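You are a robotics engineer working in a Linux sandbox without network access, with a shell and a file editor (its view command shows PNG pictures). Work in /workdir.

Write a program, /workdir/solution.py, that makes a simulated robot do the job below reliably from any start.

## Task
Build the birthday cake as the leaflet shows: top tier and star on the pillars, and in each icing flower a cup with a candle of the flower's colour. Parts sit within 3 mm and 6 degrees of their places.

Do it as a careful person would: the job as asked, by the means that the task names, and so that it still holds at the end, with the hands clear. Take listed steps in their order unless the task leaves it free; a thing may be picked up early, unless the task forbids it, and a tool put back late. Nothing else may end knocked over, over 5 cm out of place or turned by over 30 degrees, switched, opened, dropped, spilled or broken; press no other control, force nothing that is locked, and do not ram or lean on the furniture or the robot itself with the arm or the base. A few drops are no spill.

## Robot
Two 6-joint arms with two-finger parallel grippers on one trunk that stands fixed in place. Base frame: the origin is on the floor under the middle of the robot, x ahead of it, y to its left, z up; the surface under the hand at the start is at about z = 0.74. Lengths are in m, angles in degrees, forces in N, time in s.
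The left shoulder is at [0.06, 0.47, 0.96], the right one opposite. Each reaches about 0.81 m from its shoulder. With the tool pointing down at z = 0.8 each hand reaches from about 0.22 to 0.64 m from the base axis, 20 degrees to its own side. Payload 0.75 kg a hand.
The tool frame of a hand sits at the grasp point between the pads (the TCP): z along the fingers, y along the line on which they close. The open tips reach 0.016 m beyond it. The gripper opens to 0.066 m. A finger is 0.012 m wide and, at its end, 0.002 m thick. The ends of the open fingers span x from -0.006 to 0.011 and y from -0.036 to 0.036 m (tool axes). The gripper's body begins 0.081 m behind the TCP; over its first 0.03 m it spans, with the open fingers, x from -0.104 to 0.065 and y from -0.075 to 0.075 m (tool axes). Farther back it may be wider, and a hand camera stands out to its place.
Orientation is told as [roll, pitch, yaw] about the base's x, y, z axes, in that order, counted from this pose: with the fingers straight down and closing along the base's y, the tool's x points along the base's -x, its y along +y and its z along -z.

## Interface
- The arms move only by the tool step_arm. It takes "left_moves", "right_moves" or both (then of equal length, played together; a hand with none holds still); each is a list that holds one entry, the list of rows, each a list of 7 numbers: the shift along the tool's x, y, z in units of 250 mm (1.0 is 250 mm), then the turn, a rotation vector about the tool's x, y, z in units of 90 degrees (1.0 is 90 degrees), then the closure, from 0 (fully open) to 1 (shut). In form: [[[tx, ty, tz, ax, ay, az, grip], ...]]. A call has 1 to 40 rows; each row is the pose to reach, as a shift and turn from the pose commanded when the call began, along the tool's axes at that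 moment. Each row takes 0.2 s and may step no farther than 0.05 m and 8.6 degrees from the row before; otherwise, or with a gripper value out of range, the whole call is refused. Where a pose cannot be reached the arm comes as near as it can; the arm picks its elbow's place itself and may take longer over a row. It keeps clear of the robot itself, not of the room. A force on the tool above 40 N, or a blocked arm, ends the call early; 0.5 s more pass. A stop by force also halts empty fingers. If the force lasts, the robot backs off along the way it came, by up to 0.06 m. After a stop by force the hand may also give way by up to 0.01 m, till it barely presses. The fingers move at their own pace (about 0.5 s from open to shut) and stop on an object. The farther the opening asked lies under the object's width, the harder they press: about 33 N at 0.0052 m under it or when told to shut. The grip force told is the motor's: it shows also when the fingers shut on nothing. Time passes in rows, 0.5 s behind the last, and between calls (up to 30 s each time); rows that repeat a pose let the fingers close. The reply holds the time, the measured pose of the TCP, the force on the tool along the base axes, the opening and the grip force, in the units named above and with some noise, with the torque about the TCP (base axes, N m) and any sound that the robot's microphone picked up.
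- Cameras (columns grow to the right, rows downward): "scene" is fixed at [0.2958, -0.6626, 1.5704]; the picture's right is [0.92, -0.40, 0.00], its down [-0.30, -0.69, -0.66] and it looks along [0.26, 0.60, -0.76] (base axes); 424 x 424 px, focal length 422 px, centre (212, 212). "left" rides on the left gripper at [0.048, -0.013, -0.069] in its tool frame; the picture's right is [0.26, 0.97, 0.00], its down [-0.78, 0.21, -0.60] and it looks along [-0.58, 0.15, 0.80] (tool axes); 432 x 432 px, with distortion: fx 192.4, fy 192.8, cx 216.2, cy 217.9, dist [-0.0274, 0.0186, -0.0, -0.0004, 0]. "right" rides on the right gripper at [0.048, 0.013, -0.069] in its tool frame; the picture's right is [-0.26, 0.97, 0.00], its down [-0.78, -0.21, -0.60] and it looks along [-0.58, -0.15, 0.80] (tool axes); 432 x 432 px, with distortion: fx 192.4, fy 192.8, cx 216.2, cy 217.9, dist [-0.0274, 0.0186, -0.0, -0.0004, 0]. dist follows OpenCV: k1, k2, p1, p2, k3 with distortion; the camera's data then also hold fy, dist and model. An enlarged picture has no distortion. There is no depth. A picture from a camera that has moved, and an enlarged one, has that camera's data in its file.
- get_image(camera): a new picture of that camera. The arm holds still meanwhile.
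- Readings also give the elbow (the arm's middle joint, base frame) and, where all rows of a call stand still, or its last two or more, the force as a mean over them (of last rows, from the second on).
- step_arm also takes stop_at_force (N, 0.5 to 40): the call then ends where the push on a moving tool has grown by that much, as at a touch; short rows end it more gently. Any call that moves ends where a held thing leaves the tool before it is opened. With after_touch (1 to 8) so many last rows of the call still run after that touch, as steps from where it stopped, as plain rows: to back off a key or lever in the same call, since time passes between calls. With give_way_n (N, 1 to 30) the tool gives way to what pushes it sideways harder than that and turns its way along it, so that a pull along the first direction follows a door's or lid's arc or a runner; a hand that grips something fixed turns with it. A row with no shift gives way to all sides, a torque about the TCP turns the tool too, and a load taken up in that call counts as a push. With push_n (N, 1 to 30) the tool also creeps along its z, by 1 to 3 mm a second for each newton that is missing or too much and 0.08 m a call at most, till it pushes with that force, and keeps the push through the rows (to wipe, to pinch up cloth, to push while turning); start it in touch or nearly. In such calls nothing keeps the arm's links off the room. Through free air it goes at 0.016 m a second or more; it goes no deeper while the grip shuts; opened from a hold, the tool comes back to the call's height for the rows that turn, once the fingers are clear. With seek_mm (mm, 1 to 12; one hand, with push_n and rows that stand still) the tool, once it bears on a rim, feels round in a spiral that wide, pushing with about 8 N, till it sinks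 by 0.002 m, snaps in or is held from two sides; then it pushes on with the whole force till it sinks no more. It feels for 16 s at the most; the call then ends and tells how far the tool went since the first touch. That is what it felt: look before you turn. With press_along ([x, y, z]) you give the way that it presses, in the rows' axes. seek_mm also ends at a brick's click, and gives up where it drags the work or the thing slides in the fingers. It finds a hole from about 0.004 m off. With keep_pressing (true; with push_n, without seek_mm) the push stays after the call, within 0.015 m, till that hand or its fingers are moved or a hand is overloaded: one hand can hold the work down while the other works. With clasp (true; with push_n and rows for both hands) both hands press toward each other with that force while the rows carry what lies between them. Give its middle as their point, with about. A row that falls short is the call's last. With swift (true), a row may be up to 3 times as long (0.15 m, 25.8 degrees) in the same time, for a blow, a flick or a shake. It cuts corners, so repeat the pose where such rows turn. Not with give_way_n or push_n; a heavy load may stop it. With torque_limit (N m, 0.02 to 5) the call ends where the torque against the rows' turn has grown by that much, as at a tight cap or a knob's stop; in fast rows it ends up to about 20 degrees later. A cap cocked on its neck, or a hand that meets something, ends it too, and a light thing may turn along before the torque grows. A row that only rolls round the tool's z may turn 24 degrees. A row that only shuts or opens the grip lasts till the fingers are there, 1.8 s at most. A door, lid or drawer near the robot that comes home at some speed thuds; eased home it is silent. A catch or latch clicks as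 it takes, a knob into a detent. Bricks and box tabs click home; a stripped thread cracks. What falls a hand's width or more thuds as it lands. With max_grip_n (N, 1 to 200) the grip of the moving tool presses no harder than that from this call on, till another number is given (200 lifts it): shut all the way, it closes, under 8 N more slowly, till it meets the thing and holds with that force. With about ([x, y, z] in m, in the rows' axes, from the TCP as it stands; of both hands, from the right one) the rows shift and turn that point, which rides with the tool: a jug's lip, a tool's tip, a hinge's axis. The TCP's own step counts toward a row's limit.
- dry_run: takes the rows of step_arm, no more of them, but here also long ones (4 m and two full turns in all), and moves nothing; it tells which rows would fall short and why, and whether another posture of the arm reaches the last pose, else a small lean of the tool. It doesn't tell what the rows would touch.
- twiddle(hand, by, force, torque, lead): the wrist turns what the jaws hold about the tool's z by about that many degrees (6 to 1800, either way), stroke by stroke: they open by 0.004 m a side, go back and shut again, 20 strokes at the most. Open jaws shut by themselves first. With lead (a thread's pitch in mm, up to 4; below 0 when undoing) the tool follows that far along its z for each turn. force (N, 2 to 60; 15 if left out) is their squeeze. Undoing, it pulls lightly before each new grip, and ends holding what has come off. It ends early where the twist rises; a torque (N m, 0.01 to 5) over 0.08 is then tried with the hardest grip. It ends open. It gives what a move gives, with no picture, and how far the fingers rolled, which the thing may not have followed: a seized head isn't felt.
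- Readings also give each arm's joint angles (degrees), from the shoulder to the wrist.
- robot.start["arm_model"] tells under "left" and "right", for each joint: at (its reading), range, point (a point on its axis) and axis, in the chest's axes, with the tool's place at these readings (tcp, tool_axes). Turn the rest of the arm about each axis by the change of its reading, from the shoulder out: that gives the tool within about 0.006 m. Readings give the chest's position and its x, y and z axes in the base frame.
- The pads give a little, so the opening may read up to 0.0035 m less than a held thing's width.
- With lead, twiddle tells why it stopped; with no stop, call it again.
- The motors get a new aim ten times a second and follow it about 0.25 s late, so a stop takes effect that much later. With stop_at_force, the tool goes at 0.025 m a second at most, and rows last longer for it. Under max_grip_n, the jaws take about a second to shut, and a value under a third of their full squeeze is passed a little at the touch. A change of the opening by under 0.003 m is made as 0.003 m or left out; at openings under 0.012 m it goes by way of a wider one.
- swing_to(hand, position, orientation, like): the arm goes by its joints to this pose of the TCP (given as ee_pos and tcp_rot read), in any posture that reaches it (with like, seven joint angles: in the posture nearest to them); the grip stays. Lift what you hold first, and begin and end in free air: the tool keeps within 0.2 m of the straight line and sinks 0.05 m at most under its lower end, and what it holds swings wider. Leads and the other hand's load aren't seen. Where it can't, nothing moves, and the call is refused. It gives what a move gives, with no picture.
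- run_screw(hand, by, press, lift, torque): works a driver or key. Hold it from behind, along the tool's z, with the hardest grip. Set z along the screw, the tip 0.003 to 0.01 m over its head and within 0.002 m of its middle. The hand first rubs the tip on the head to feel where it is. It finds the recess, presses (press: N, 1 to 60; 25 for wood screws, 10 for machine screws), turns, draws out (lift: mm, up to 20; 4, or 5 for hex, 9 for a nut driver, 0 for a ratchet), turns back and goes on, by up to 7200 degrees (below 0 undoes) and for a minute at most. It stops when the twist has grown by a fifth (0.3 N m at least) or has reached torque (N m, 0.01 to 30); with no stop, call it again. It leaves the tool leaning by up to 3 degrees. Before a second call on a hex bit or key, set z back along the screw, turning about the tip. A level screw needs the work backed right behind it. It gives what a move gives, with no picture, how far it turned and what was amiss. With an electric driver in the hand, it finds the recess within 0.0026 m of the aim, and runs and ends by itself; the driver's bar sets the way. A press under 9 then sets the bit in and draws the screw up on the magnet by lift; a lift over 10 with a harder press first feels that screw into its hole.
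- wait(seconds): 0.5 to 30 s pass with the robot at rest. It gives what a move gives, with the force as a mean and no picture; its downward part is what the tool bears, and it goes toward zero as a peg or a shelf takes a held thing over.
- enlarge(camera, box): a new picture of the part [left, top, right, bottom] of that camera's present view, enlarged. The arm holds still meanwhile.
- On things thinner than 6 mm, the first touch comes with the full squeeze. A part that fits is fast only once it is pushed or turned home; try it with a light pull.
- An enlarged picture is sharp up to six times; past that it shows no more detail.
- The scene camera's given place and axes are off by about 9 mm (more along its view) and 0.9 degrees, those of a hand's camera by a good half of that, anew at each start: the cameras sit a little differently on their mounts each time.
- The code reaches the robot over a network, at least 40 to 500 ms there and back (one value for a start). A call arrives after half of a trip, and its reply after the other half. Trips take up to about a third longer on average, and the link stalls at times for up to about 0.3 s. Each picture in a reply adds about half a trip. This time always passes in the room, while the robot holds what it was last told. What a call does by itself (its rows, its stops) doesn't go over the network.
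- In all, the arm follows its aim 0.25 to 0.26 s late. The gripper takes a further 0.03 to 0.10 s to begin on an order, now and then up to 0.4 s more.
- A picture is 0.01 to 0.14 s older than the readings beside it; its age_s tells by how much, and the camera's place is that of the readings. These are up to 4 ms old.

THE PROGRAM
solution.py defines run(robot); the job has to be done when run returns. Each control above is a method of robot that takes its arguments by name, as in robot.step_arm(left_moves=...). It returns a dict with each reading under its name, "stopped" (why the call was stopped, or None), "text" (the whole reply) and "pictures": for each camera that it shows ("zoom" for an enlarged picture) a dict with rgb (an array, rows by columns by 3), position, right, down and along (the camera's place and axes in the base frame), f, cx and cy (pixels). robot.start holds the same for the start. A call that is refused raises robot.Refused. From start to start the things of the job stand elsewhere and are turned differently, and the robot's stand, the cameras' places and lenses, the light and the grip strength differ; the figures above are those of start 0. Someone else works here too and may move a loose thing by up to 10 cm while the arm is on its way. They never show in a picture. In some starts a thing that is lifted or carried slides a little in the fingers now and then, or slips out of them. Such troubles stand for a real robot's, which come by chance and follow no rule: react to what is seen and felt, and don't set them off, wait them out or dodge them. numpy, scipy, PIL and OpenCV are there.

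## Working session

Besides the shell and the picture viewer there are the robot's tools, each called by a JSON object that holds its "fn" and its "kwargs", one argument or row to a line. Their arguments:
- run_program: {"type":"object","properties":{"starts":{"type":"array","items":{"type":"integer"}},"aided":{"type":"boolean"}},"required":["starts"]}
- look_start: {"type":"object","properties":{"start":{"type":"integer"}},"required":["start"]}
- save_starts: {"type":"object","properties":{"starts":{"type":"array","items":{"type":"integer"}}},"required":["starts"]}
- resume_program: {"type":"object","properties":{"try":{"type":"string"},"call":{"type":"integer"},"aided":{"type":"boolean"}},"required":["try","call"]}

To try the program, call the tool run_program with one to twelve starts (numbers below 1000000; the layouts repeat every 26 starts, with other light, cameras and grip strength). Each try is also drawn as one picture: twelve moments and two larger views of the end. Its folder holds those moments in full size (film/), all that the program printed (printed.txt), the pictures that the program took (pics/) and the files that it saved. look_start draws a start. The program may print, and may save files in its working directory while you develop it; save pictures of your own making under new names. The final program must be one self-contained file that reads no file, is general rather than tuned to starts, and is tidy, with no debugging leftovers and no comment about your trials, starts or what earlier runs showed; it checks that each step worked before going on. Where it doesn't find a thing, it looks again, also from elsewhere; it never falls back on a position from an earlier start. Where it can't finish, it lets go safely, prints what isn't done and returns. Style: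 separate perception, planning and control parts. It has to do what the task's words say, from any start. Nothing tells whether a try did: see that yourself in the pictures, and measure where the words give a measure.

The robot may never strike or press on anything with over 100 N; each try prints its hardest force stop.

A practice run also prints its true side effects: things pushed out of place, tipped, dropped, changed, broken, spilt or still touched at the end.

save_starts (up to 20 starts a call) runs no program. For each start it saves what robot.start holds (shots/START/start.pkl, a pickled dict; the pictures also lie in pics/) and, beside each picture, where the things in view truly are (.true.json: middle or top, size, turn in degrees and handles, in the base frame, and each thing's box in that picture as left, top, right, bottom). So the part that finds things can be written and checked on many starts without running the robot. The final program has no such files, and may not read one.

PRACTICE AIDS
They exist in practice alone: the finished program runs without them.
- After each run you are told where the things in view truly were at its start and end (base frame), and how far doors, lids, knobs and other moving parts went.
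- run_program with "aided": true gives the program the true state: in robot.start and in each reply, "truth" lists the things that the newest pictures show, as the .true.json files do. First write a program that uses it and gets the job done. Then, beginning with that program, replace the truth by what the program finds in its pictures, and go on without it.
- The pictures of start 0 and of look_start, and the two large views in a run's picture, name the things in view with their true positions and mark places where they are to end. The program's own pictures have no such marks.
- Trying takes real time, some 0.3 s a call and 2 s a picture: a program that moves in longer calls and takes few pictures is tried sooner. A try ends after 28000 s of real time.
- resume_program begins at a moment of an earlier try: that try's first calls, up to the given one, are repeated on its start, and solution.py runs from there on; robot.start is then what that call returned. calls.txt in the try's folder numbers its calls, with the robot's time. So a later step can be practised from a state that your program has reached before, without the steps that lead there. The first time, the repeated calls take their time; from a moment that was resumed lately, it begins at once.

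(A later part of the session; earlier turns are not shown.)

```bash
cd /workdir; cat src/d_finding.py
```

```text
# ======================================================================================
# Perception: finding things by their colours, and calibrating the arms on the cake
# ======================================================================================

def ramp(value, low, high):
    return np.clip((value - low) / (high - low), 0, 1)


def likeness(view, colour):
    """How much each pixel looks like a colour, from 0 to 1. A speck also stands out around it."""
    red, green, blue = np.moveaxis(np.log(view.smooth + 6), -1, 0)
    red, blue, lit = red - green, blue - green, ramp(view.smooth.max(2), 30, 55)

    def standing_out(value):
        size = int(np.clip(0.035 * view.focal / (view.eye[2] - TABLE_Z), 9, 99)) | 1
        return cv2.morphologyEx(value, cv2.MORPH_TOPHAT, np.ones((size, size), np.uint8))

    from_white = np.hypot(red - 0.02, (blue + 0.12) * 0.7)
    looks = {
        "mint": lambda: ramp(-red, 0.0, 0.07) * ramp(blue, -0.5, -0.35) * ramp(-blue, -0.15, -0.05),
        "pink": lambda: ramp(red, 0.25, 0.4) * ramp(blue, -0.25, -0.12),
        "blue": lambda: ramp(blue, 0.05, 0.2) * ramp(-red, 0.05, 0.15),
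        "yellow": lambda: ramp(-blue, 0.35, 0.6) * ramp(-red, -0.35, -0.25),
        "white": lambda: ramp(-from_white, -0.15, -0.07),
        "board": lambda: ramp(red + blue, -0.08, 0.06) * ramp(red, -0.05, 0.05),
        "wood": lambda: ramp(-blue, 0.2, 0.32) * ramp(red, 0.05, 0.14),
        "white speck": lambda: ramp(-from_white, -0.2, -0.1) * ramp(standing_out(-from_white), 0.04, 0.12),
        "pink speck": lambda: ramp(standing_out(red), 0.06, 0.22) * ramp(red + 1.5 * blue, 0.1, 0.3),
        "blue speck": lambda: ramp(standing_out(blue - red), 0.08, 0.28) * ramp(blue, -0.08, 0.06),
        "yellow speck": lambda: ramp(standing_out(-blue), 0.12, 0.35) * ramp(-red, -0.5, -0.38),
        "gold speck": lambda: ramp(standing_out(-blue), 0.15, 0.4) * ramp(-blue, 0.55, 0.8),
    }
    return (lit * looks[colour]()).astype(np.float32)


class Mosaic:
    """Colours that several views agree on, in level layers over a part of the table."""

    def __init__(self, views, low, high, cell=2 * MM, ignored=()):
        self.views, self.low, self.cell = views, np.asarray(low, float)[:2], cell
        self.size = tuple(int(n) for n in (np.asarray(high)[:2] - self.low) / cell + 1)
        self.x, self.y = np.meshgrid(*(a + cell * np.arange(n) for a, n in zip(self.low, self.size)))
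        self.clear = [np.float32(~view.covered_by(
            [t for t in view.occluders if t.name == "finger"] + list(ignored))) for view in views]
        self.likeness, self.layers = {}, {}

    def points(self, z):
        return np.dstack([self.x, self.y, np.full_like(self.x, z)])

    def layer(self, colour, z):
        level = int(round(z / self.cell))
        if colour not in self.likeness:
            self.likeness[colour] = [np.dstack([likeness(view, colour) * clear, clear])
                                     for view, clear in zip(self.views, self.clear)]
        if (colour, level) not in self.layers:
            total = np.zeros(self.x.shape + (2,), np.float32)
            for view, image in zip(self.views, self.likeness[colour]):
                plane = np.array([X * self.cell, Y * self.cell, np.r_[self.low, level * self.cell] - view.eye])
                to_pixels = view.lens @ view.pose[:3, :3].T @ plane.T
                depth = np.float32((to_pixels[2, 0] * (self.x - self.low[0]) + to_pixels[2, 1]
                                    * (self.y - self.low[1])) / self.cell + to_pixels[2, 2])
                weight = (depth > 0.03) * (0.3 / np.maximum(depth, 0.25)) ** 2
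                total += weight[..., None] * cv2.warpPerspective(
                    image, to_pixels, self.size, flags=cv2.INTER_LINEAR | cv2.WARP_INVERSE_MAP)
            self.layers[colour, level] = total[..., 0] / (total[..., 1] + 0.15)
        return self.layers[colour, level]

    def votes(self, spots, pose):
        """For a pose over each cell, the weighted sum of what its spots find.

        A spot is a colour, points in the pose's frame, and a weight for their mean.
        """
        votes = np.zeros(self.x.shape, np.float32)
        for colour, points, weight in spots:
            for point in apply(pose, points):
                (x, y), (wide, high) = np.rint(point[:2] / self.cell).astype(int), self.size
                if abs(x) < wide and abs(y) < high:
                    source = self.layer(colour, point[2])[max(y, 0):high + min(y, 0), max(x, 0):wide + min(x, 0)]
                    votes[max(-y, 0):high - max(y, 0), max(-x, 0):wide - max(x, 0)] += source * (weight / len(points))
        return votes

    def peaks(self, spots, poses, count=1, apart=0.0, allowed=lambda pose: True):
        """The best placings of the poses, as (vote, pose), at least a distance apart."""
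        best, which = np.full(self.x.shape, -1.0), np.zeros(self.x.shape, int)
        for index, pose in enumerate(poses):
            votes = cv2.blur(self.votes(spots, pose), (3, 3)) * allowed(pose)
            which[votes > best] = index
            best = np.maximum(best, votes)
        found = []
        for _ in range(count):
            at = np.unravel_index(best.argmax(), best.shape)
            found.append((best[at], shift([self.x[at], self.y[at], 0]) @ poses[which[at]]))
            best[np.hypot(self.x - self.x[at], self.y - self.y[at]) <= apart] = -1
        return found


def cake_by_colour(views, around, spread):
    """The level pose near a point at which the flowers best match the colours, with its vote."""
    mosaic = Mosaic(views, around[:2] - spread - 0.08, around[:2] + spread + 0.08, 3 * MM)
    petals = circle(7 * MM)[:-1:18]
    spots = [(colour, flower + petals, 0.11) for colour, flower in zip(FLOWER_COLOURS, FLOWERS)]
    spots.append(("mint", apply(turn(Z, 30 * DEG), FLOWERS), 0.34))
    return mosaic.peaks(spots, planar(0, 0, CAKE_TOP, np.arange(0, 180, 6) * DEG))[0]


def frame_of(half_x, half_y, z=0.0):
    """Points round a rectangle."""
    corners = np.array([[1, 1], [-1, 1], [-1, -1], [1, -1], [1, 1]]) * [half_x, half_y]
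    return sampled(np.c_[corners, [z] * 5], 0.04)[0]


def settle_on_edges(thing, views, scenery, tolerances):
    """Fits a thing that stands level; returns the share of its edges that was met."""
    guess = Guess(thing, (20, 20, 0.5), (0.1, 0.1, 5))
    for tolerance in tolerances:
        refine([guess], views, scenery, tolerance)
    return guess.score


def find_fixtures(views, cake):
    """The two boards and the leaflet, as far as they show."""
    mosaic = Mosaic(views, (0.1, -0.8), (1.15, 0.8), 5 * MM, [cake])
    spots = [("board", frame_of(0.102, 0.132), 0.7), ("board", frame_of(0.05, 0.07), 0.3),
             ("board", frame_of(0.122, 0.152), -0.5)]
    found = [(vote, Thing("board", BOARD, pose)) for vote, pose in
             mosaic.peaks(spots, planar(0, 0, BOARD_TOP, np.arange(0, 180, 3) * DEG), 2, 0.22)]

    def on_card(across, heights):
        y, z = combinations(across, heights)
        return np.c_[-0.0965 * (1 - z / 0.265), y, z]

    heights = (0.01, 0.05, 0.1, 0.16)
    spots = [("white", on_card(np.linspace(-0.2, 0.2, 7), heights), 1.0),
             ("white", on_card((-0.222, 0.222), heights), -0.4),
             ("white", on_card(np.linspace(-0.2, 0.2, 7), [0.0]) - 0.012 * X, -0.4)]
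    found += [(vote, Thing("leaflet", LEAFLET, pose)) for vote, pose in
              mosaic.peaks(spots, planar(0, 0, TABLE_Z, np.arange(-60, 61, 3) * DEG))]
    things = [thing for vote, thing in found if vote > 0.3]
    return [thing for thing in things if settle_on_edges(thing, views, things + [cake], (8 * MM, 3 * MM)) > 0.25]


def candidates(mosaic, world, name, colour, count):
    """Poses at which the colours suggest a part that is not yet known, the likeliest first."""
    kind = KINDS[name]
    spots = [(kind.look[0].format(colour), kind.look[1] - kind.look[1].mean(0) * [1, 1, 0], 1.0)]
    boards = [thing for thing in world.fixtures if thing.name == "board"]
    on_board = clearance(boards, mosaic.points(BOARD_TOP - 5 * MM)) < 0
    on_cake = np.hypot(mosaic.x - world.cake.pose[0, 3], mosaic.y - world.cake.pose[1, 3]) < 0.085
    surfaces = {BOARD_TOP: on_board, TABLE_Z: ~on_board & ~on_cake, CAKE_TOP: on_cake}
    poses, places = [], {}
    for z, where in surfaces.items():
        for stance in list(kind.stances) + [kind.in_hole] * (z == BOARD_TOP and kind.in_hole is not None):
            middle = apply(shift(z * Z) @ stance, kind.look[1].mean(0))
            free = where & (clearance(world.things(), mosaic.points(middle[2]), 0.01) > 2 * MM)
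            lying = abs(stance[2, 2]) < 0.5
            for yaw in np.arange(0, 180, 15 if name != "cup" else 90) * DEG if lying else [0.0]:
                poses.append(turn(Z, yaw) @ shift(z * Z - middle * [1, 1, 0]) @ stance)
                places[poses[-1].tobytes()] = free
    apart = 0.012 if name == "cup" else 0.03
    return mosaic.peaks(spots, poses, count, apart, lambda pose: places[pose.tobytes()])


def offset_grid(spread, step, axes=(X, Y)):
    ruler = np.arange(-spread, spread + step / 2, step)
    return np.stack(combinations(*[ruler] * len(axes)), -1) @ np.array(axes)


def resting_poses(world, kind, point):
    """The ways in which a part may rest with the middle of its look over a point."""
    boards = [thing for thing in world.fixtures if thing.name == "board"]
    near = point + offset_grid(0.01, 0.01)
    on_board = clearance(boards, near * [1, 1, 0] + (BOARD_TOP - 0.005) * Z) < 0
    on_cake = length((near - world.cake.pose[:3, 3])[:, :2]) < 0.085
    surfaces = ([(BOARD_TOP, stance) for stance in [*kind.stances, kind.in_hole] if on_board.any()]
                + [(CAKE_TOP, stance) for stance in kind.stances if on_cake.any()]
                + [(TABLE_Z, stance) for stance in kind.stances if not (on_board | on_cake).all()])
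    poses = []
    for z, stance in surfaces:
        if stance is not None:
            period = 360 if abs(stance[2, 2]) < 0.5 else 360 / kind.symmetry if kind.symmetry else 1
            middle = apply(stance, kind.look[1].mean(0)) * [1, 1, 0]
            poses += list(planar(*point[:2], z, np.arange(0, period, 15) * DEG) @ shift(-middle) @ stance)
    return np.array(poses)


def fit_part(name, colour, poses, views, scenery, spread):
    """The best fit of a resting part that starts from any of the poses, shifted within a spread."""
    shape, guesses = KINDS[name].shape, []
    step = max(1.2 * MM, spread / 12)
    for pose in best_matches(shape, poses, offset_grid(spread, step), views, scenery, step, 4):
        guesses.append(Guess(Part(name, pose, colour), (5, 5, 1.5), (2, 2, 15)))
        refine(guesses[-1:], views, scenery, 2 * MM)
    return max(guesses, key=lambda guess: guess.score)


def sight_cake(view, rough):
    """The cake as one picture shows it, with no trust in the camera's pose; None if unclear."""
    poses = rough @ turn(Z, np.array([-3, 0, 3]) * DEG)
    guesses = []
    for pose in best_matches(CAKE, poses, offset_grid(8 * MM, 1.5 * MM), [view], [], 2 * MM, 2):
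        guesses.append(Guess(Thing("cake", CAKE, pose), 20, 5, pivot=pose[:3, 3]))
        for tolerance in (4 * MM, 1.5 * MM):
            refine(guesses[-1:], [view], [], tolerance, drift=1e-6)
    best = max(guesses, key=lambda guess: guess.score)
    return best if best.score > 0.7 and best.seen > 130 else None


class Calibration:
    """Finds the errors of both arms from what their cameras see of the cake."""

    FLOOR = np.diag(np.repeat([0.1 * MM, 0.03 * DEG], 3) ** 2)

    def __init__(self, arms):
        self.arms, self.sightings, self.cakes = arms, [], []

    def add(self, arm, view, guess, moved):
        """Takes in a sighting; one of a cake that has moved counts as one of another cake."""
        if moved:
            self.cakes.append([*guess.thing.pose[:2, 3], yaw_of(guess.thing.pose)])
        doubt = np.linalg.inv(guess.information + guess.stiffness) + self.FLOOR
        self.sightings.append((arm, view.told, inverse(view.pose) @ guess.thing.pose,
                               np.linalg.cholesky(np.linalg.inv(doubt)).T, len(self.cakes) - 1))

    def solve(self):
        """Sets the arms' errors, and returns the cake's latest pose."""
        groups = []
        for arm in self.arms:
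            own = [s[1:] for s in self.sightings if s[0] is arm]
            if own:
                told, seen, weights, which = map(np.array, zip(*own))
                groups.append((arm.kinematics, arm.joints_at(told), seen, weights, which))

        def misfits(values):
            for arm, errors in zip(self.arms, values[:36].reshape(2, 18)):
                arm.kinematics.errors = errors * Kinematics.SPREAD
            x, y, yaw = values[36:].reshape(-1, 3).T
            cakes, out = planar(x, y, CAKE_TOP, yaw), [values[:36]]
            for kinematics, q, seen, weights, which in groups:
                off = difference(kinematics.tool(q) @ kinematics.eye() @ seen, cakes[which])
                off = (weights @ off[..., None])[..., 0]
                out.append((off / (1 + (off ** 2).mean(1, keepdims=True) / 9) ** 0.25).ravel())
            return np.concatenate(out)

        start = np.concatenate([arm.kinematics.errors / Kinematics.SPREAD for arm in self.arms] + self.cakes)
        values = least_squares(misfits, start, x_scale="jac", max_nfev=25).x
        misfits(values)
        self.cakes = list(values[36:].reshape(-1, 3))
        return planar(*self.cakes[-1][:2], CAKE_TOP, self.cakes[-1][2])
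```

```bash
cd /workdir; cat src/f_planning.py
```

```text
# ======================================================================================
# Planning: room for the arm, ways through the air, viewpoints and grasps
# ======================================================================================

FULL_OPENING = 0.066
PAD_X = 4 * MM    # the middle of the pads, beside the TCP
PADS = np.array([PAD_X, 0, 10 * MM])


def finger_poses(tool, opening):
    return [tool @ side @ shift(Y * opening / 2) for side in (np.eye(4), MIRROR)]


def arm_things(arm, q=None):
    """An arm with what it holds, as things that are in the way of others."""
    q = arm.q if q is None else q
    elbow, wrist, _ = arm.kinematics.links(q + arm.kinematics.errors[:6])
    tool = arm.kinematics.tool(q)
    things = [Thing("palm", PALM, tool)]
    things += [Thing("finger", FINGER, pose) for pose in finger_poses(tool, arm.opening)]
    for start, end in ((arm.kinematics.shoulder, elbow), (elbow, wrist)):
        along = turn(Z, bearing(end - start)) @ turn(Y, np.arccos(unit(end - start)[2]))
        things.append(Thing("link", LINK, shift(start) @ along))
    return things + ([Thing("load", arm.load.shape, tool @ arm.hold)] if arm.load else [])


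def room(arm, q, obstacles, opening=None, loaded=True, limit=0.02):
    """Free space round the arm beyond its safety margins, at each of many joint readings."""
    q = np.atleast_2d(q)
    opening = arm.opening if opening is None else opening
    fingers = [apply(pose, FINGER.corners) for pose in finger_poses(np.eye(4), opening)]
    if arm.load and loaded:
        fingers.append(apply(arm.hold, arm.load.shape.edges(X)[0][::3]))
    fingers = np.vstack(fingers)
    points = apply(arm.kinematics.tool(q), np.vstack([fingers, PALM.corners]))
    margins = np.r_[np.interp(fingers[:, 2], [-0.04, 0], [3 * MM, 1 * MM]), [7 * MM] * len(PALM.corners)]
    spare = (clearance(obstacles, points, limit + 7 * MM) - margins).min(1)
    elbow, wrist, _ = arm.kinematics.links(q + arm.kinematics.errors[:6])
    forearm = elbow[:, None] + (wrist - elbow)[:, None] * np.linspace(0, 1, 7)[:, None]
    spare = np.minimum(spare, clearance(obstacles, forearm, limit + 0.055).min(1) - 0.055)
    return np.minimum(spare, limit)


def travel_time(q, other):
    """A measure of the way between two postures."""
    return length((q - other) * [0.5, 0.5, 0.35, 0.2, 0.25, 0.15])


def route(arm, goal, obstacles, margin=0.015):
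    """Postures through which the arm gets to a goal, moving evenly by its joints."""
    kinematics, start = arm.kinematics, arm.q
    ends = kinematics.tool(np.array([start, goal]))[:, :3, 3]
    spare_at_ends = room(arm, [start, goal], obstacles)

    def is_free(a, b):
        q = np.linspace(a, b, int(travel_time(a, b) / 0.012) + 2)
        from_ends = length(kinematics.tool(q)[:, None, :3, 3] - ends)
        needed = np.minimum((spare_at_ends - 2 * MM + 0.15 * from_ends).min(1), margin)
        in_range = kinematics.allows(q) | (from_ends[:, 0] < 0.15)
        return in_range.all() and all((room(arm, q[i::4], obstacles) >= needed[i::4]).all()
                                      for i in range(min(4, len(q))))

    if is_free(start, goal):
        return [goal]
    nodes = [start, goal, arm.home]
    for q, (up, back) in itertools.product(
            (start, goal, (start + goal) / 2), ((0.04, 0), (0.08, 0.02), (0.14, 0.06), (0.1, 0.14))):
        retreat = up * Z - back * apply(turn(Z, q[0]), X)
        nodes.append(kinematics.joints(shift(retreat) @ kinematics.tool(q)))
    nodes += [np.r_[arm.home[:3], q[3:]] for q in (start, goal)]
    nodes += [np.r_[q[0], arm.home[1:]] for q in (start, goal)]
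    nodes = [q for q in nodes if np.isfinite(q).all()]
    reached, offers = {}, [(0.0, 0, [])]
    while offers:
        offers.sort(key=lambda offer: -offer[0] - travel_time(nodes[offer[1]], goal))
        cost, node, way = offers.pop()
        if node in reached or (way and not is_free(nodes[way[-1]], nodes[node])):
            continue
        if node == 1:
            return [nodes[n] for n in way[1:]] + [goal]
        reached[node] = cost
        offers += [(cost + 0.03 + travel_time(nodes[node], q), n, way + [node])
                   for n, q in enumerate(nodes) if n not in reached]
    raise Trouble(f"no free way for the {arm.hand} arm")


def viewpoints(arm, target, distances, off_axis=8 * DEG):
    """Postures from which the camera has a point in view beyond the fingertips, and its places."""
    kinematics = arm.kinematics
    heading, tilt, spin, distance = combinations(
        np.arange(0, 360, 20) * DEG, np.array([5, 20, 35, 50, 65]) * DEG,
        np.arange(0, 360, 45) * DEG, distances)
    attitude = tool_attitude(heading, tilt, spin)
    eye = kinematics.eye()[:3, 3]
    sight = Z * np.cos(off_axis) - unit(eye * [1, 1, 0]) * np.sin(off_axis)
    eyes = target - apply(attitude, sight) * distance[:, None]
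    q = kinematics.joints(shift(eyes - apply(attitude, eye)) @ attitude)
    good = np.isfinite(q[:, 0]) & (q[:, 2] > 30 * DEG) & (q[:, 4] > 22 * DEG)
    return q[good], eyes[good]


def first_with_room(arm, q, cost, obstacles, margin=0.015):
    """The indices of the postures that have room, the cheapest first."""
    order = np.argsort(cost)[:np.isfinite(cost).sum()]
    for batch in np.array_split(order, len(order) // 16 + 1):
        if len(batch):
            yield from batch[room(arm, q[batch], obstacles) >= margin]


def best_viewpoint(arm, points, distances, steepness, obstacles, scenery, other_eyes=()):
    """A near posture from which points show at a slope, and not as they do from other eyes."""
    target = points.mean(0)
    q, eyes = viewpoints(arm, target, distances)
    sights = unit(eyes - target)
    rays = points[:, None] + unit(eyes[:, None] - points)[:, :, None] * np.geomspace(0.004, 0.13, 16)[:, None]
    hidden = (clearance(scenery, rays, 0.002).min(2) < 0.001).mean(1)
    cost = travel_time(q, arm.q) + 4 * hidden + 2 * np.maximum(0, np.abs(sights[:, 2] - steepness) - 0.1)
    cost += 3 * (length(eyes - target) - min(distances))
    for eye in other_eyes:
        cost += 3 * np.maximum(0, np.abs(sights @ unit(eye - target)) - 0.5)
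    for best in first_with_room(arm, q, cost, obstacles):
        return q[best]
    raise Trouble(f"the {arm.hand} camera cannot be brought to look there")


def varied_viewpoints(arm, target, obstacles, count):
    """Viewpoints in postures that differ as much as possible, in an order with short ways."""
    q, eyes = viewpoints(arm, target, (0.19, 0.26), 16 * DEG)
    steep = unit(eyes - target)[:, 2] > 0.6
    chosen = [arm.q]
    for _ in range(count):
        apart = length((q[:, None] - np.array(chosen)) * [2, 2, 1.5, 1, 1.5, 0.5]).min(1)
        best = next(first_with_room(arm, q, np.where(steep, -apart, np.inf), obstacles), None)
        if best is not None:
            chosen.append(q[best])
    tour = [chosen.pop(0)]
    while chosen:
        tour.append(chosen.pop(int(np.argmin(travel_time(np.array(chosen), tour[-1])))))
    return tour[1:]


def awkwardness(q):
    """A cost for postures in which the arm is hard to control."""
    return (np.maximum(0, 50 - q[..., 2] / DEG) ** 2 / 400 + np.maximum(0, 35 - q[..., 4] / DEG) ** 2 / 300
            + np.maximum(0, np.abs(q[..., 3]) / DEG - 80) / 60
            + np.maximum(0, np.abs(q[..., 5]) / DEG - 155) / 20)


TILTS, SIDES = np.arange(-180, 180, 5) * DEG, np.arange(0, 360, 10) * DEG
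FINGER_GAP = 4 * MM    # beside a part while the fingers pass it


def opening_for(kind):
    return min(FULL_OPENING, kind.widest + 2 * FINGER_GAP)


@functools.cache
def grasps_of(kind):
    """Tool poses in a part's frame, by hold and by side; NaN where the pads would not close on it."""
    grasps = np.concatenate([
        shift(height * Z) @ tool_attitude(SIDES, TILTS[:, None]) @ shift(-PAD_X * X - reach * Z)
        for height, reach in kind.holds])
    fits = np.ones(grasps.shape[:2], bool)
    for fingers in finger_poses(grasps, kind.width + 0.9 * MM):
        fits &= kind.shape.distance(apply(fingers, FINGER.corners[::2])).min(-1) > 0
        fits &= FINGER.distance(apply(np.linalg.inv(fingers), kind.shape.corners)).min(-1) > 0
    return np.where(fits[..., None, None], grasps, np.nan)


def station_costs(arm, tools, obstacles, opening, rise):
    """Cost of working at each tool pose, reached from above; infinite where that cannot be."""
    flat, costs = tools.reshape(-1, 4, 4), np.full(tools.shape[:-2], np.inf)
    which = np.flatnonzero(flat[:, 2, 2] < 0.1)
    q = np.array([arm.kinematics.joints(shift(Z * up) @ flat[which]) for up in (0, rise / 2, rise)])
    cost = np.maximum(awkwardness(q[0]), awkwardness(q[2]) / 2) + length(q[2] - q[0])
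    cost[np.isnan(cost + q[1, :, 0])] = np.inf
    for level, around in ((0, obstacles[:1]), (0, obstacles), (1, obstacles), (2, obstacles)):
        left = np.flatnonzero(np.isfinite(cost))
        for batch in np.array_split(left, len(left) // 200 + 1):
            if len(batch):
                spare = room(arm, q[level, batch], around, opening, False, 5 * MM)
                cost[batch] += np.where(spare < 0, np.inf, 0.5 * (1 - spare / (5 * MM)) ** 2)
    costs.flat[which] = cost
    return costs


class Transfer:
    """How an arm takes a part and where it puts it: the tool in the part's frame, and the goal."""

    def __init__(self, arm, part, grasp, goal, cost):
        self.arm, self.part, self.grasp, self.goal, self.cost = arm, part, grasp, goal, cost


def grasp_costs(arm, kind, pose, obstacles, rows=slice(None)):
    """Cost of each grasp, or of those in some rows, for a part of a kind at a pose."""
    grasps = grasps_of(kind)
    costs = np.full(grasps.shape[:2], np.inf)
    costs[rows] = station_costs(arm, pose @ grasps[rows], obstacles, opening_for(kind), kind.rise)
    return costs


def best_transfer(arm, part, goal, taking, putting):
    """The cheapest transfer for the costs of the grasps at the part and at the goal, or None."""
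    turns = np.arange(0, len(SIDES), len(SIDES) // (part.kind.symmetry or len(SIDES)))
    total = np.array([taking + np.roll(putting, -k, axis=1) for k in turns])
    k, row, side = np.unravel_index(total.argmin(), total.shape)
    if np.isinf(total.min()):
        return None
    return Transfer(arm, part, grasps_of(part.kind)[row, side], goal @ turn(Z, SIDES[turns[k]]), total.min())
```

```bash
cd /workdir; cat src/g_control.py src/h_job.py src/i_handling.py
```

```text
# ======================================================================================
# Control: the arms with their soft, sticking joints, and their cameras
# ======================================================================================

class Slipped(Trouble):
    """The part has left the fingers."""


class Arm:
    """What is known of one arm: its readings, what it was last told, and what it holds."""

    def __init__(self, hand, readings):
        self.hand, self.kinematics = hand, Kinematics(hand)
        self.home = np.array([-10 if hand == "left" else 10, -15, 92, 0, 88, 0]) * DEG
        self.q, self.closure, self.squeeze = None, 0.0, 200
        self.load, self.hold = None, None    # a held part, and its pose in the tool frame
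        self.camera_offsets = []             # of the camera's told place from the readings
        self.lens = readings["pictures"][hand]
        self.update(readings)
        self.guess_command()

    def update(self, readings):
        told = Rotation.from_euler("xyz", readings[f"{self.hand}_tcp_rot"], degrees=True).as_matrix()
        tool = make_pose(told, readings[f"{self.hand}_ee_pos"]) @ TOOL_DOWN
        self.q = self.kinematics.read(readings[f"{self.hand}_joint angles"], tool)
        self.opening = readings[f"{self.hand}_opening"]

    def guess_command(self):
        """After a stop the command is not known exactly; the next journey sets it anew."""
        self.command = self.kinematics.nominal(self.q - self.kinematics.friction(self.q).mean(0))
        self.sure, self.band_errors = False, np.zeros((2, 6))

    @property
    def tool(self):
        return self.kinematics.tool(self.q)

    @property
    def aim(self):
        return self.kinematics.nominal_joints(self.command)

    def band(self, q):
        return [edge + error for edge, error in zip(self.kinematics.friction(q), self.band_errors)]

    def learn_band(self, moved):
        """A joint that has just moved rests at the trailing edge of its friction band."""
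        off, (low, high) = self.q - self.aim, self.band(self.q)
        trailing = [(moved > 0.08 * DEG) & (2 * off < low + high), (moved < -0.08 * DEG) & (2 * off > low + high)]
        trust = np.where([off < low, off > high], 0.8, 0.4 * np.array(trailing))
        self.band_errors = np.clip(self.band_errors + trust * (off - [low, high]), -1.5 * DEG, 1.5 * DEG)
        if np.abs(moved).max() > 8 * DEG:
            self.band_errors *= 0.3

    def aims_for(self, postures):
        """Aims that draw the joints through the postures in spite of weight and friction."""
        postures = np.vstack([self.q, postures])
        low, high = self.band(postures)
        shares = [np.clip((self.q - self.aim - low[0]) / (high[0] - low[0]), 0, 1)]
        for step in np.diff(postures, axis=0):
            shares.append(np.clip(shares[-1] - step / (0.1 * DEG), 0, 1))
        return (postures - low - np.array(shares) * (high - low))[1:]

    def command_for(self, point, goal):
        """The command, shifted but not turned, that brings a point of the tool towards a goal."""
        probes = np.vstack([np.zeros(3), np.eye(3) * MM])
        aims = self.kinematics.nominal_joints(shift(probes) @ self.command)
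        places = apply(self.kinematics.tool(self.q + np.vstack([np.zeros(6), np.eye(6) * 1e-4])), point)
        by_shift, by_joint = (aims[1:] - aims[0]).T / MM, (places[1:] - places[0]).T / 1e-4
        off, (low, high), step = self.q - aims[0], self.band(self.q), np.zeros(3)
        for _ in range(30):
            pulled = off - by_shift @ step
            moved = np.clip(pulled, np.minimum(low, off), np.maximum(high, off)) - pulled
            step += 0.6 * (goal - places[0] - by_joint @ moved)
        if not np.isfinite(step).all():
            raise Trouble(f"the {self.hand} arm is at the end of its reach")
        return shift(step) @ self.command

    def true_camera(self, told):
        """The true pose of the camera for the pose that a picture is told with."""
        return self.kinematics.tool(self.joints_at(told)) @ self.kinematics.eye()

    def joints_at(self, told):
        offset = np.median(self.camera_offsets, axis=0)
        return self.kinematics.nominal_joints(shift(-offset) @ told @ inverse(self.kinematics.mount))


def told_pose(picture):
    axes = np.array([picture["right"], picture["down"], picture["along"]]).T
    return make_pose(Rotation.from_matrix(axes).as_matrix(), picture["position"])


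class Rig:
    """Moves the arms and takes their pictures."""

    def __init__(self, robot):
        self.robot = robot
        self.arms = [Arm(hand, robot.start) for hand in HANDS]
        self.moves = 0

    def other(self, arm):
        return self.arms[arm is self.arms[0]]

    def call(self, name, **arguments):
        try:
            reply = getattr(self.robot, name)(**arguments)
        except self.robot.Refused as refusal:
            raise Trouble(f"{name} was refused: {refusal}") from None
        if "left_ee_pos" in reply:
            self.moves += 1
            for arm in self.arms:
                arm.update(reply)
                if arm.load:
                    arm.load.pose = arm.tool @ arm.hold
        return reply

    def play(self, commands, **options):
        """Sends rows of commanded poses, given for one arm or, equally many, for both."""
        for first in range(0, len(next(iter(commands.values()))), 40):
            moves, before = {}, {arm: arm.q for arm in commands}
            for arm, poses in commands.items():
                poses = np.array(poses[first:first + 40])
                steps = difference(inverse(arm.command) @ poses, np.eye(4)) / np.repeat([0.25, np.pi / 2], 3)
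                moves[f"{arm.hand}_moves"] = [np.c_[steps, [arm.closure] * len(steps)].tolist()]
            reply = self.call("step_arm", **moves, **options)
            for arm, poses in commands.items():
                arm.command = poses[first:first + 40][-1]
                arm.learn_band(arm.q - before[arm])
            if reply["stopped"]:
                for arm in commands:
                    arm.guess_command()
                raise Trouble(f"the arm was stopped: {reply['stopped']}")

    def rows(self, arm, postures, pace):
        """Commanded poses that lead through the postures at a pace (metres a row)."""
        aims = np.vstack([arm.aim, arm.aims_for(postures)])
        aims = np.vstack([np.linspace(a, b, 4, endpoint=False) for a, b in zip(aims, aims[1:])] + [aims[-1]])
        poses = arm.kinematics.nominal(aims)
        steps = difference(poses[1:], poses[:-1])
        effort = np.max([length(steps[:, :3]) / pace, length(steps[:, 3:]) / (8 * DEG),
                         np.abs(np.diff(aims, axis=0)).max(1) / (12 * DEG)], axis=0)
        effort = np.r_[0, np.cumsum(effort + 1e-9)]
        at = np.linspace(0, effort[-1], int(effort[-1]) + 2)[1:]
        return list(arm.kinematics.nominal(np.stack([np.interp(at, effort, a) for a in aims.T], -1)))

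    def travel(self, arm, waypoints):
        """Goes through free air, evenly by the joints from each posture to the next."""
        self.resume(arm)
        for goal in waypoints:
            self.play({arm: self.rows(arm, np.linspace(arm.q, goal, 12)[1:], 0.045)})

    def resume(self, arm):
        """Makes the command known again by naming a pose where the arm stands."""
        if not arm.sure:
            aim = arm.q - arm.kinematics.friction(arm.q).mean(0)
            pose = arm.kinematics.nominal(aim)
            angles = Rotation.from_matrix((pose @ TOOL_DOWN)[:3, :3]).as_euler("xyz", degrees=True)
            self.call("swing_to", hand=arm.hand, position=pose[:3, 3].tolist(), orientation=angles.tolist(),
                      like=np.insert(np.degrees(aim * arm.kinematics.signs), 2, 0).tolist())
            arm.command, arm.sure = pose, True

    def line(self, arm, goal, pace=0.012):
        """Moves the tool straight to a pose."""
        start = arm.tool
        way = difference(goal, start)
        shares = np.linspace(0, 1, int(length(way[:3]) / 0.004) + 3)[1:]
        postures = arm.kinematics.nominal_joints(
            inverse(arm.kinematics.base()) @ np.array([nudged(start, way * s) for s in shares]))
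        if np.isnan(postures).any():
            raise Trouble(f"the {arm.hand} arm cannot reach so far")
        self.play({arm: self.rows(arm, postures - arm.kinematics.errors[:6], pace)})

    def creep(self, arm, point, goal):
        """One fine step that brings a point of the tool towards a goal; returns where it is then."""
        way = arm.command_for(point, goal)[:3, 3] - arm.command[:3, 3]
        count = int(length(way) / 0.006) + 1
        self.play({arm: [shift(way * (n + 1) / count) @ arm.command for n in range(count)]})
        return apply(arm.tool, point)

    def descend(self, arm, point, goal, stride, lag_limit=4 * MM):
        """Lowers a point of the tool to a goal, steering sideways; returns the height that is left.

        The joints never turn back. A tool that falls behind is bearing on something, and ends it.
        """
        here, lag = apply(arm.tool, point), 0.0
        for _ in range(40):
            left = here[2] - goal[2]
            if left < 0.6 * MM or lag > lag_limit:
                break
            drop = min(left, np.clip(left / 2, 2 * MM, stride))
            here = self.creep(arm, point, goal + (left - drop) * Z)
            lag = max(0.0, lag + drop - 1.3 * (left + goal[2] - here[2]))
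            LOG('   down', (here - goal) / MM, lag / MM)
        return here[2] - goal[2]

    def centre(self, arm, point, goal, tolerance):
        """Steers a point of the tool over a goal, sinking as little as it can."""
        for _ in range(6):
            here = apply(arm.tool, point)
            if length((here - goal)[:2]) < tolerance or here[2] < goal[2] + 1 * MM:
                break
            here = self.creep(arm, point, np.r_[goal[:2], here[2] - 0.4 * MM])
            LOG('   centre', (here - goal) / MM)
        return length((apply(arm.tool, point) - goal)[:2])

    def grip(self, arm, opening, squeeze=200):
        arm.closure = float(np.clip(1 - opening / FULL_OPENING, 0, 1))
        options = {"max_grip_n": squeeze} if squeeze != arm.squeeze else {}
        arm.squeeze = squeeze
        self.play({arm: [arm.command] * 2}, **options)

    def picture(self, arm, target=None, radius=0.0):
        """A view from an arm's camera: the whole of it, or enlarged round a ball."""
        if target is None:
            picture = self.call("get_image", camera=arm.hand)["pictures"][arm.hand]
        else:
            whole = View(arm.lens, arm.tool @ arm.kinematics.eye())
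            pixels = whole.project(target + radius * np.vstack([whole.pose[:3, :2].T, -whole.pose[:3, :2].T]))
            half = np.clip(np.ptp(pixels, axis=0).max() / 2, 36, whole.size.min() / 2)
            middle = np.clip(pixels.mean(0), half, whole.size - half)
            box = np.rint(np.r_[middle - half, middle + half]).astype(int).tolist()
            picture = self.call("enlarge", camera=arm.hand, box=box)["pictures"]["zoom"]
        told = told_pose(picture)
        arm.camera_offsets.append(told[:3, 3] - (arm.kinematics.nominal(arm.q) @ arm.kinematics.mount)[:3, 3])
        hands = [thing for a in self.arms for thing in arm_things(a) if thing.name != "load"]
        view = View(picture, arm.true_camera(told), (arm.hand, self.moves), hands)
        view.told = told
        return view


# ======================================================================================
# The job
# ======================================================================================

class Job:
    def __init__(self, robot):
        self.rig, self.world = Rig(robot), World()
        self.arms = self.rig.arms
        self.unseen = [Thing("unseen", Shape([Box((170, 1200), (-800, 800), (700, 860))], 1), np.eye(4))]

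    # ---- Getting about

    def obstacles(self, arm, without=()):
        things = [self.world.table] + self.world.things() + self.unseen + arm_things(self.rig.other(arm))
        return [thing for thing in things if thing not in without]

    def go(self, arm, goal):
        if np.abs(goal - arm.q).max() > 1 * DEG:
            self.rig.travel(arm, route(arm, goal, self.obstacles(arm)))

    def face(self, arm, target, distances, steepness=0.8):
        """Brings the camera to look steeply down at a point."""
        q, eyes = viewpoints(arm, target, distances)
        cost = travel_time(q, arm.q) + 2 * np.maximum(0, steepness - unit(eyes - target)[:, 2])
        for best in first_with_room(arm, q, cost, self.obstacles(arm)):
            return self.go(arm, q[best])
        raise Trouble(f"the {arm.hand} camera cannot be brought to look there")

    # ---- Calibration

    def calibrate(self):
        """Finds the cake, and learns the errors of both arms by looking at it from all sides."""
        calibration = Calibration(self.arms)
        for arm in self.arms:
            self.rig.grip(arm, FULL_OPENING)
            self.go(arm, arm.home)
        self.search_cake(self.arms[1], calibration)
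        behind = Shape([Box((0, 600), (-800, 800), (700, 1030))], 1)
        self.unseen.append(Thing("unseen", behind, shift(X * (self.world.cake.pose[0, 3] + 0.13))))
        for arm, wanted in ((self.arms[1], 9), (self.arms[0], 10), (self.arms[1], 1)):
            got = 0
            for _ in range(3):
                top = self.world.cake.pose[:3, 3]
                for q in varied_viewpoints(arm, top, self.obstacles(arm), wanted - got):
                    self.go(arm, q)
                    got += self.take_sighting(arm, calibration, self.rig.picture(arm, top, 0.11), 0.06)
                if got >= 0.8 * wanted:
                    break
                self.search_cake(arm, calibration)
            else:
                raise Trouble(f"the {arm.hand} arm could not be calibrated")
            self.go(arm, arm.home)

    def search_cake(self, arm, calibration):
        for x, y in ((0.42, -0.1), (0.54, -0.08), (0.45, 0.08), (0.45, -0.28), (0.32, 0.0), (0.62, 0.1)):
            target = np.array([x, y, CAKE_TOP])
            self.face(arm, target, (0.3, 0.36))
            if self.take_sighting(arm, calibration, self.rig.picture(arm), 0.25, target):
                return
        raise Trouble("the cake was not found")

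    def take_sighting(self, arm, calibration, view, spread, around=None):
        cake = self.world.cake
        around = cake.pose[:3, 3] if around is None else around
        match, rough = cake_by_colour([view], around, spread)
        if cake.pose is not None and abs(wrap(yaw_of(rough) - yaw_of(cake.pose))) > np.pi / 2:
            rough = rough @ turn(Z, np.pi)
        guess = sight_cake(view, rough) if match > 0.35 else None
        if guess:
            earlier = sum(sighting[0] is arm for sighting in calibration.sightings)
            allowed = max(0.012, 0.05 - 0.01 * earlier)
            moved = cake.pose is None or length(guess.thing.pose[:3, 3] - cake.pose[:3, 3]) > allowed
            calibration.add(arm, view, guess, moved)
            cake.pose = calibration.solve()
        return guess is not None

    # ---- Taking and putting

    def joints(self, arm, tool):
        q = arm.kinematics.joints(tool)
        if np.isnan(q).any():
            raise Trouble(f"the {arm.hand} arm cannot reach that pose")
        return q

    def take(self, transfer):
        arm, part, kind = transfer.arm, transfer.part, transfer.part.kind
        up = shift(kind.rise * Z)
        self.rig.grip(arm, opening_for(kind))
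        self.go(arm, self.joints(arm, up @ part.pose @ transfer.grasp))
        view = self.rig.picture(arm, part.centre, part.shape.radius + 5 * MM)
        guess = Guess(part, (2, 2, 0.5), (0.7, 0.7, 4)); before = part.pose
        refine([guess], [view], self.world.things(), 2 * MM)
        LOG('hover', guess, difference(part.pose, before), view)
        goal = part.pose @ transfer.grasp
        for sunk in (0.007, 0.014):
            self.rig.line(arm, shift((kind.rise - sunk) * Z) @ goal)
            LOG('line', difference(arm.tool, shift((kind.rise - sunk) * Z) @ goal))
        self.rig.descend(arm, PADS, apply(goal, PADS), 0.01)
        self.rig.grip(arm, 0, kind.squeeze)
        LOG('gripped', difference(arm.tool, goal), arm.opening)
        arm.load, arm.hold = part, inverse(arm.tool) @ part.pose
        self.world.loose.remove(part)
        self.rig.line(arm, up @ arm.tool, 0.008)
        LOG('lifted', difference(arm.tool, up @ goal), arm.opening)

    def measure(self, arm, observer, point):
        part, cake = arm.load, self.world.cake
        middle = (part.centre + point) / 2
        views = [self.rig.picture(a, middle, max(0.055, part.shape.radius + 0.015)) for a in (arm, observer)]
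        held = Guess(part, (2, 0.7, 2), (1.5, 4, 1.5), arm.tool[:3, :3], apply(arm.tool, PADS))
        base = Guess(cake, (1, 1, 0.3), (0.05, 0.05, 0.5), pivot=cake.pose[:3, 3])
        refine([held, base], views, self.world.things() + [part], 2 * MM)
        arm.hold = inverse(arm.tool) @ part.pose
        LOG('measure', held, held.departure(), base, base.departure(), *views)
        fitted, cake.pose = cake.pose, base.expected
        self.world.move_cake(fitted)

    def put(self, transfer, place):
        arm, part, kind = transfer.arm, transfer.part, transfer.part.kind
        observer, local = self.rig.other(arm), inverse(self.world.cake.pose) @ transfer.goal
        def goal(height):
            return shift(height * Z) @ self.world.cake.pose @ local
        hover = self.joints(arm, goal(kind.rise) @ inverse(arm.hold))
        self.go(arm, hover)
        points = np.array([goal(h)[:3, 3] for h in (0.005, 0.015, kind.rise)]) if kind.width < 0.02 and part.name != 'plate' else np.array([goal(0.02 + kind.rise + part.shape.centre[2] * 2)[:3, 3]])
        self.go(observer, best_viewpoint(observer, points, (0.17, 0.21, 0.26), 0.5, self.obstacles(observer),
                                         self.world.things() + arm_things(arm)[:3], [(arm.tool @ arm.kinematics.eye())[:3, 3]]))
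        self.measure(arm, observer, goal(0)[:3, 3])
        for gap in (0.013, 0.009):
            self.rig.line(arm, goal(kind.depth + gap) @ inverse(arm.hold))
            LOG('aligned', difference(part.pose, goal(kind.depth + gap)))
        self.measure(arm, observer, goal(0)[:3, 3])
        tip = part.shape.corners[:, 2].min() * Z
        point = apply(arm.hold, tip)
        self.rig.descend(arm, point, apply(goal(kind.depth + 4 * MM), tip), 0.003)
        self.rig.centre(arm, point, apply(goal(kind.depth), tip), 0.5 * MM)
        left = self.rig.descend(arm, point, apply(goal(-1 * MM), tip), 0.004)
        LOG('in', left / MM, difference(part.pose, goal(0)))
        self.rig.grip(arm, opening_for(kind), arm.squeeze)
        arm.load, place.part = None, part
        self.rig.line(arm, shift(kind.rise * Z) @ arm.tool)
        part.pose = goal(0)
        views = [self.rig.picture(a, part.centre, part.shape.radius + 0.01) for a in (arm, observer)]
        guess = Guess(part, 3, 3)
        refine([guess], views, self.world.things(), 3 * MM)
        LOG('seated', guess, difference(part.pose, goal(0)), *views)
```

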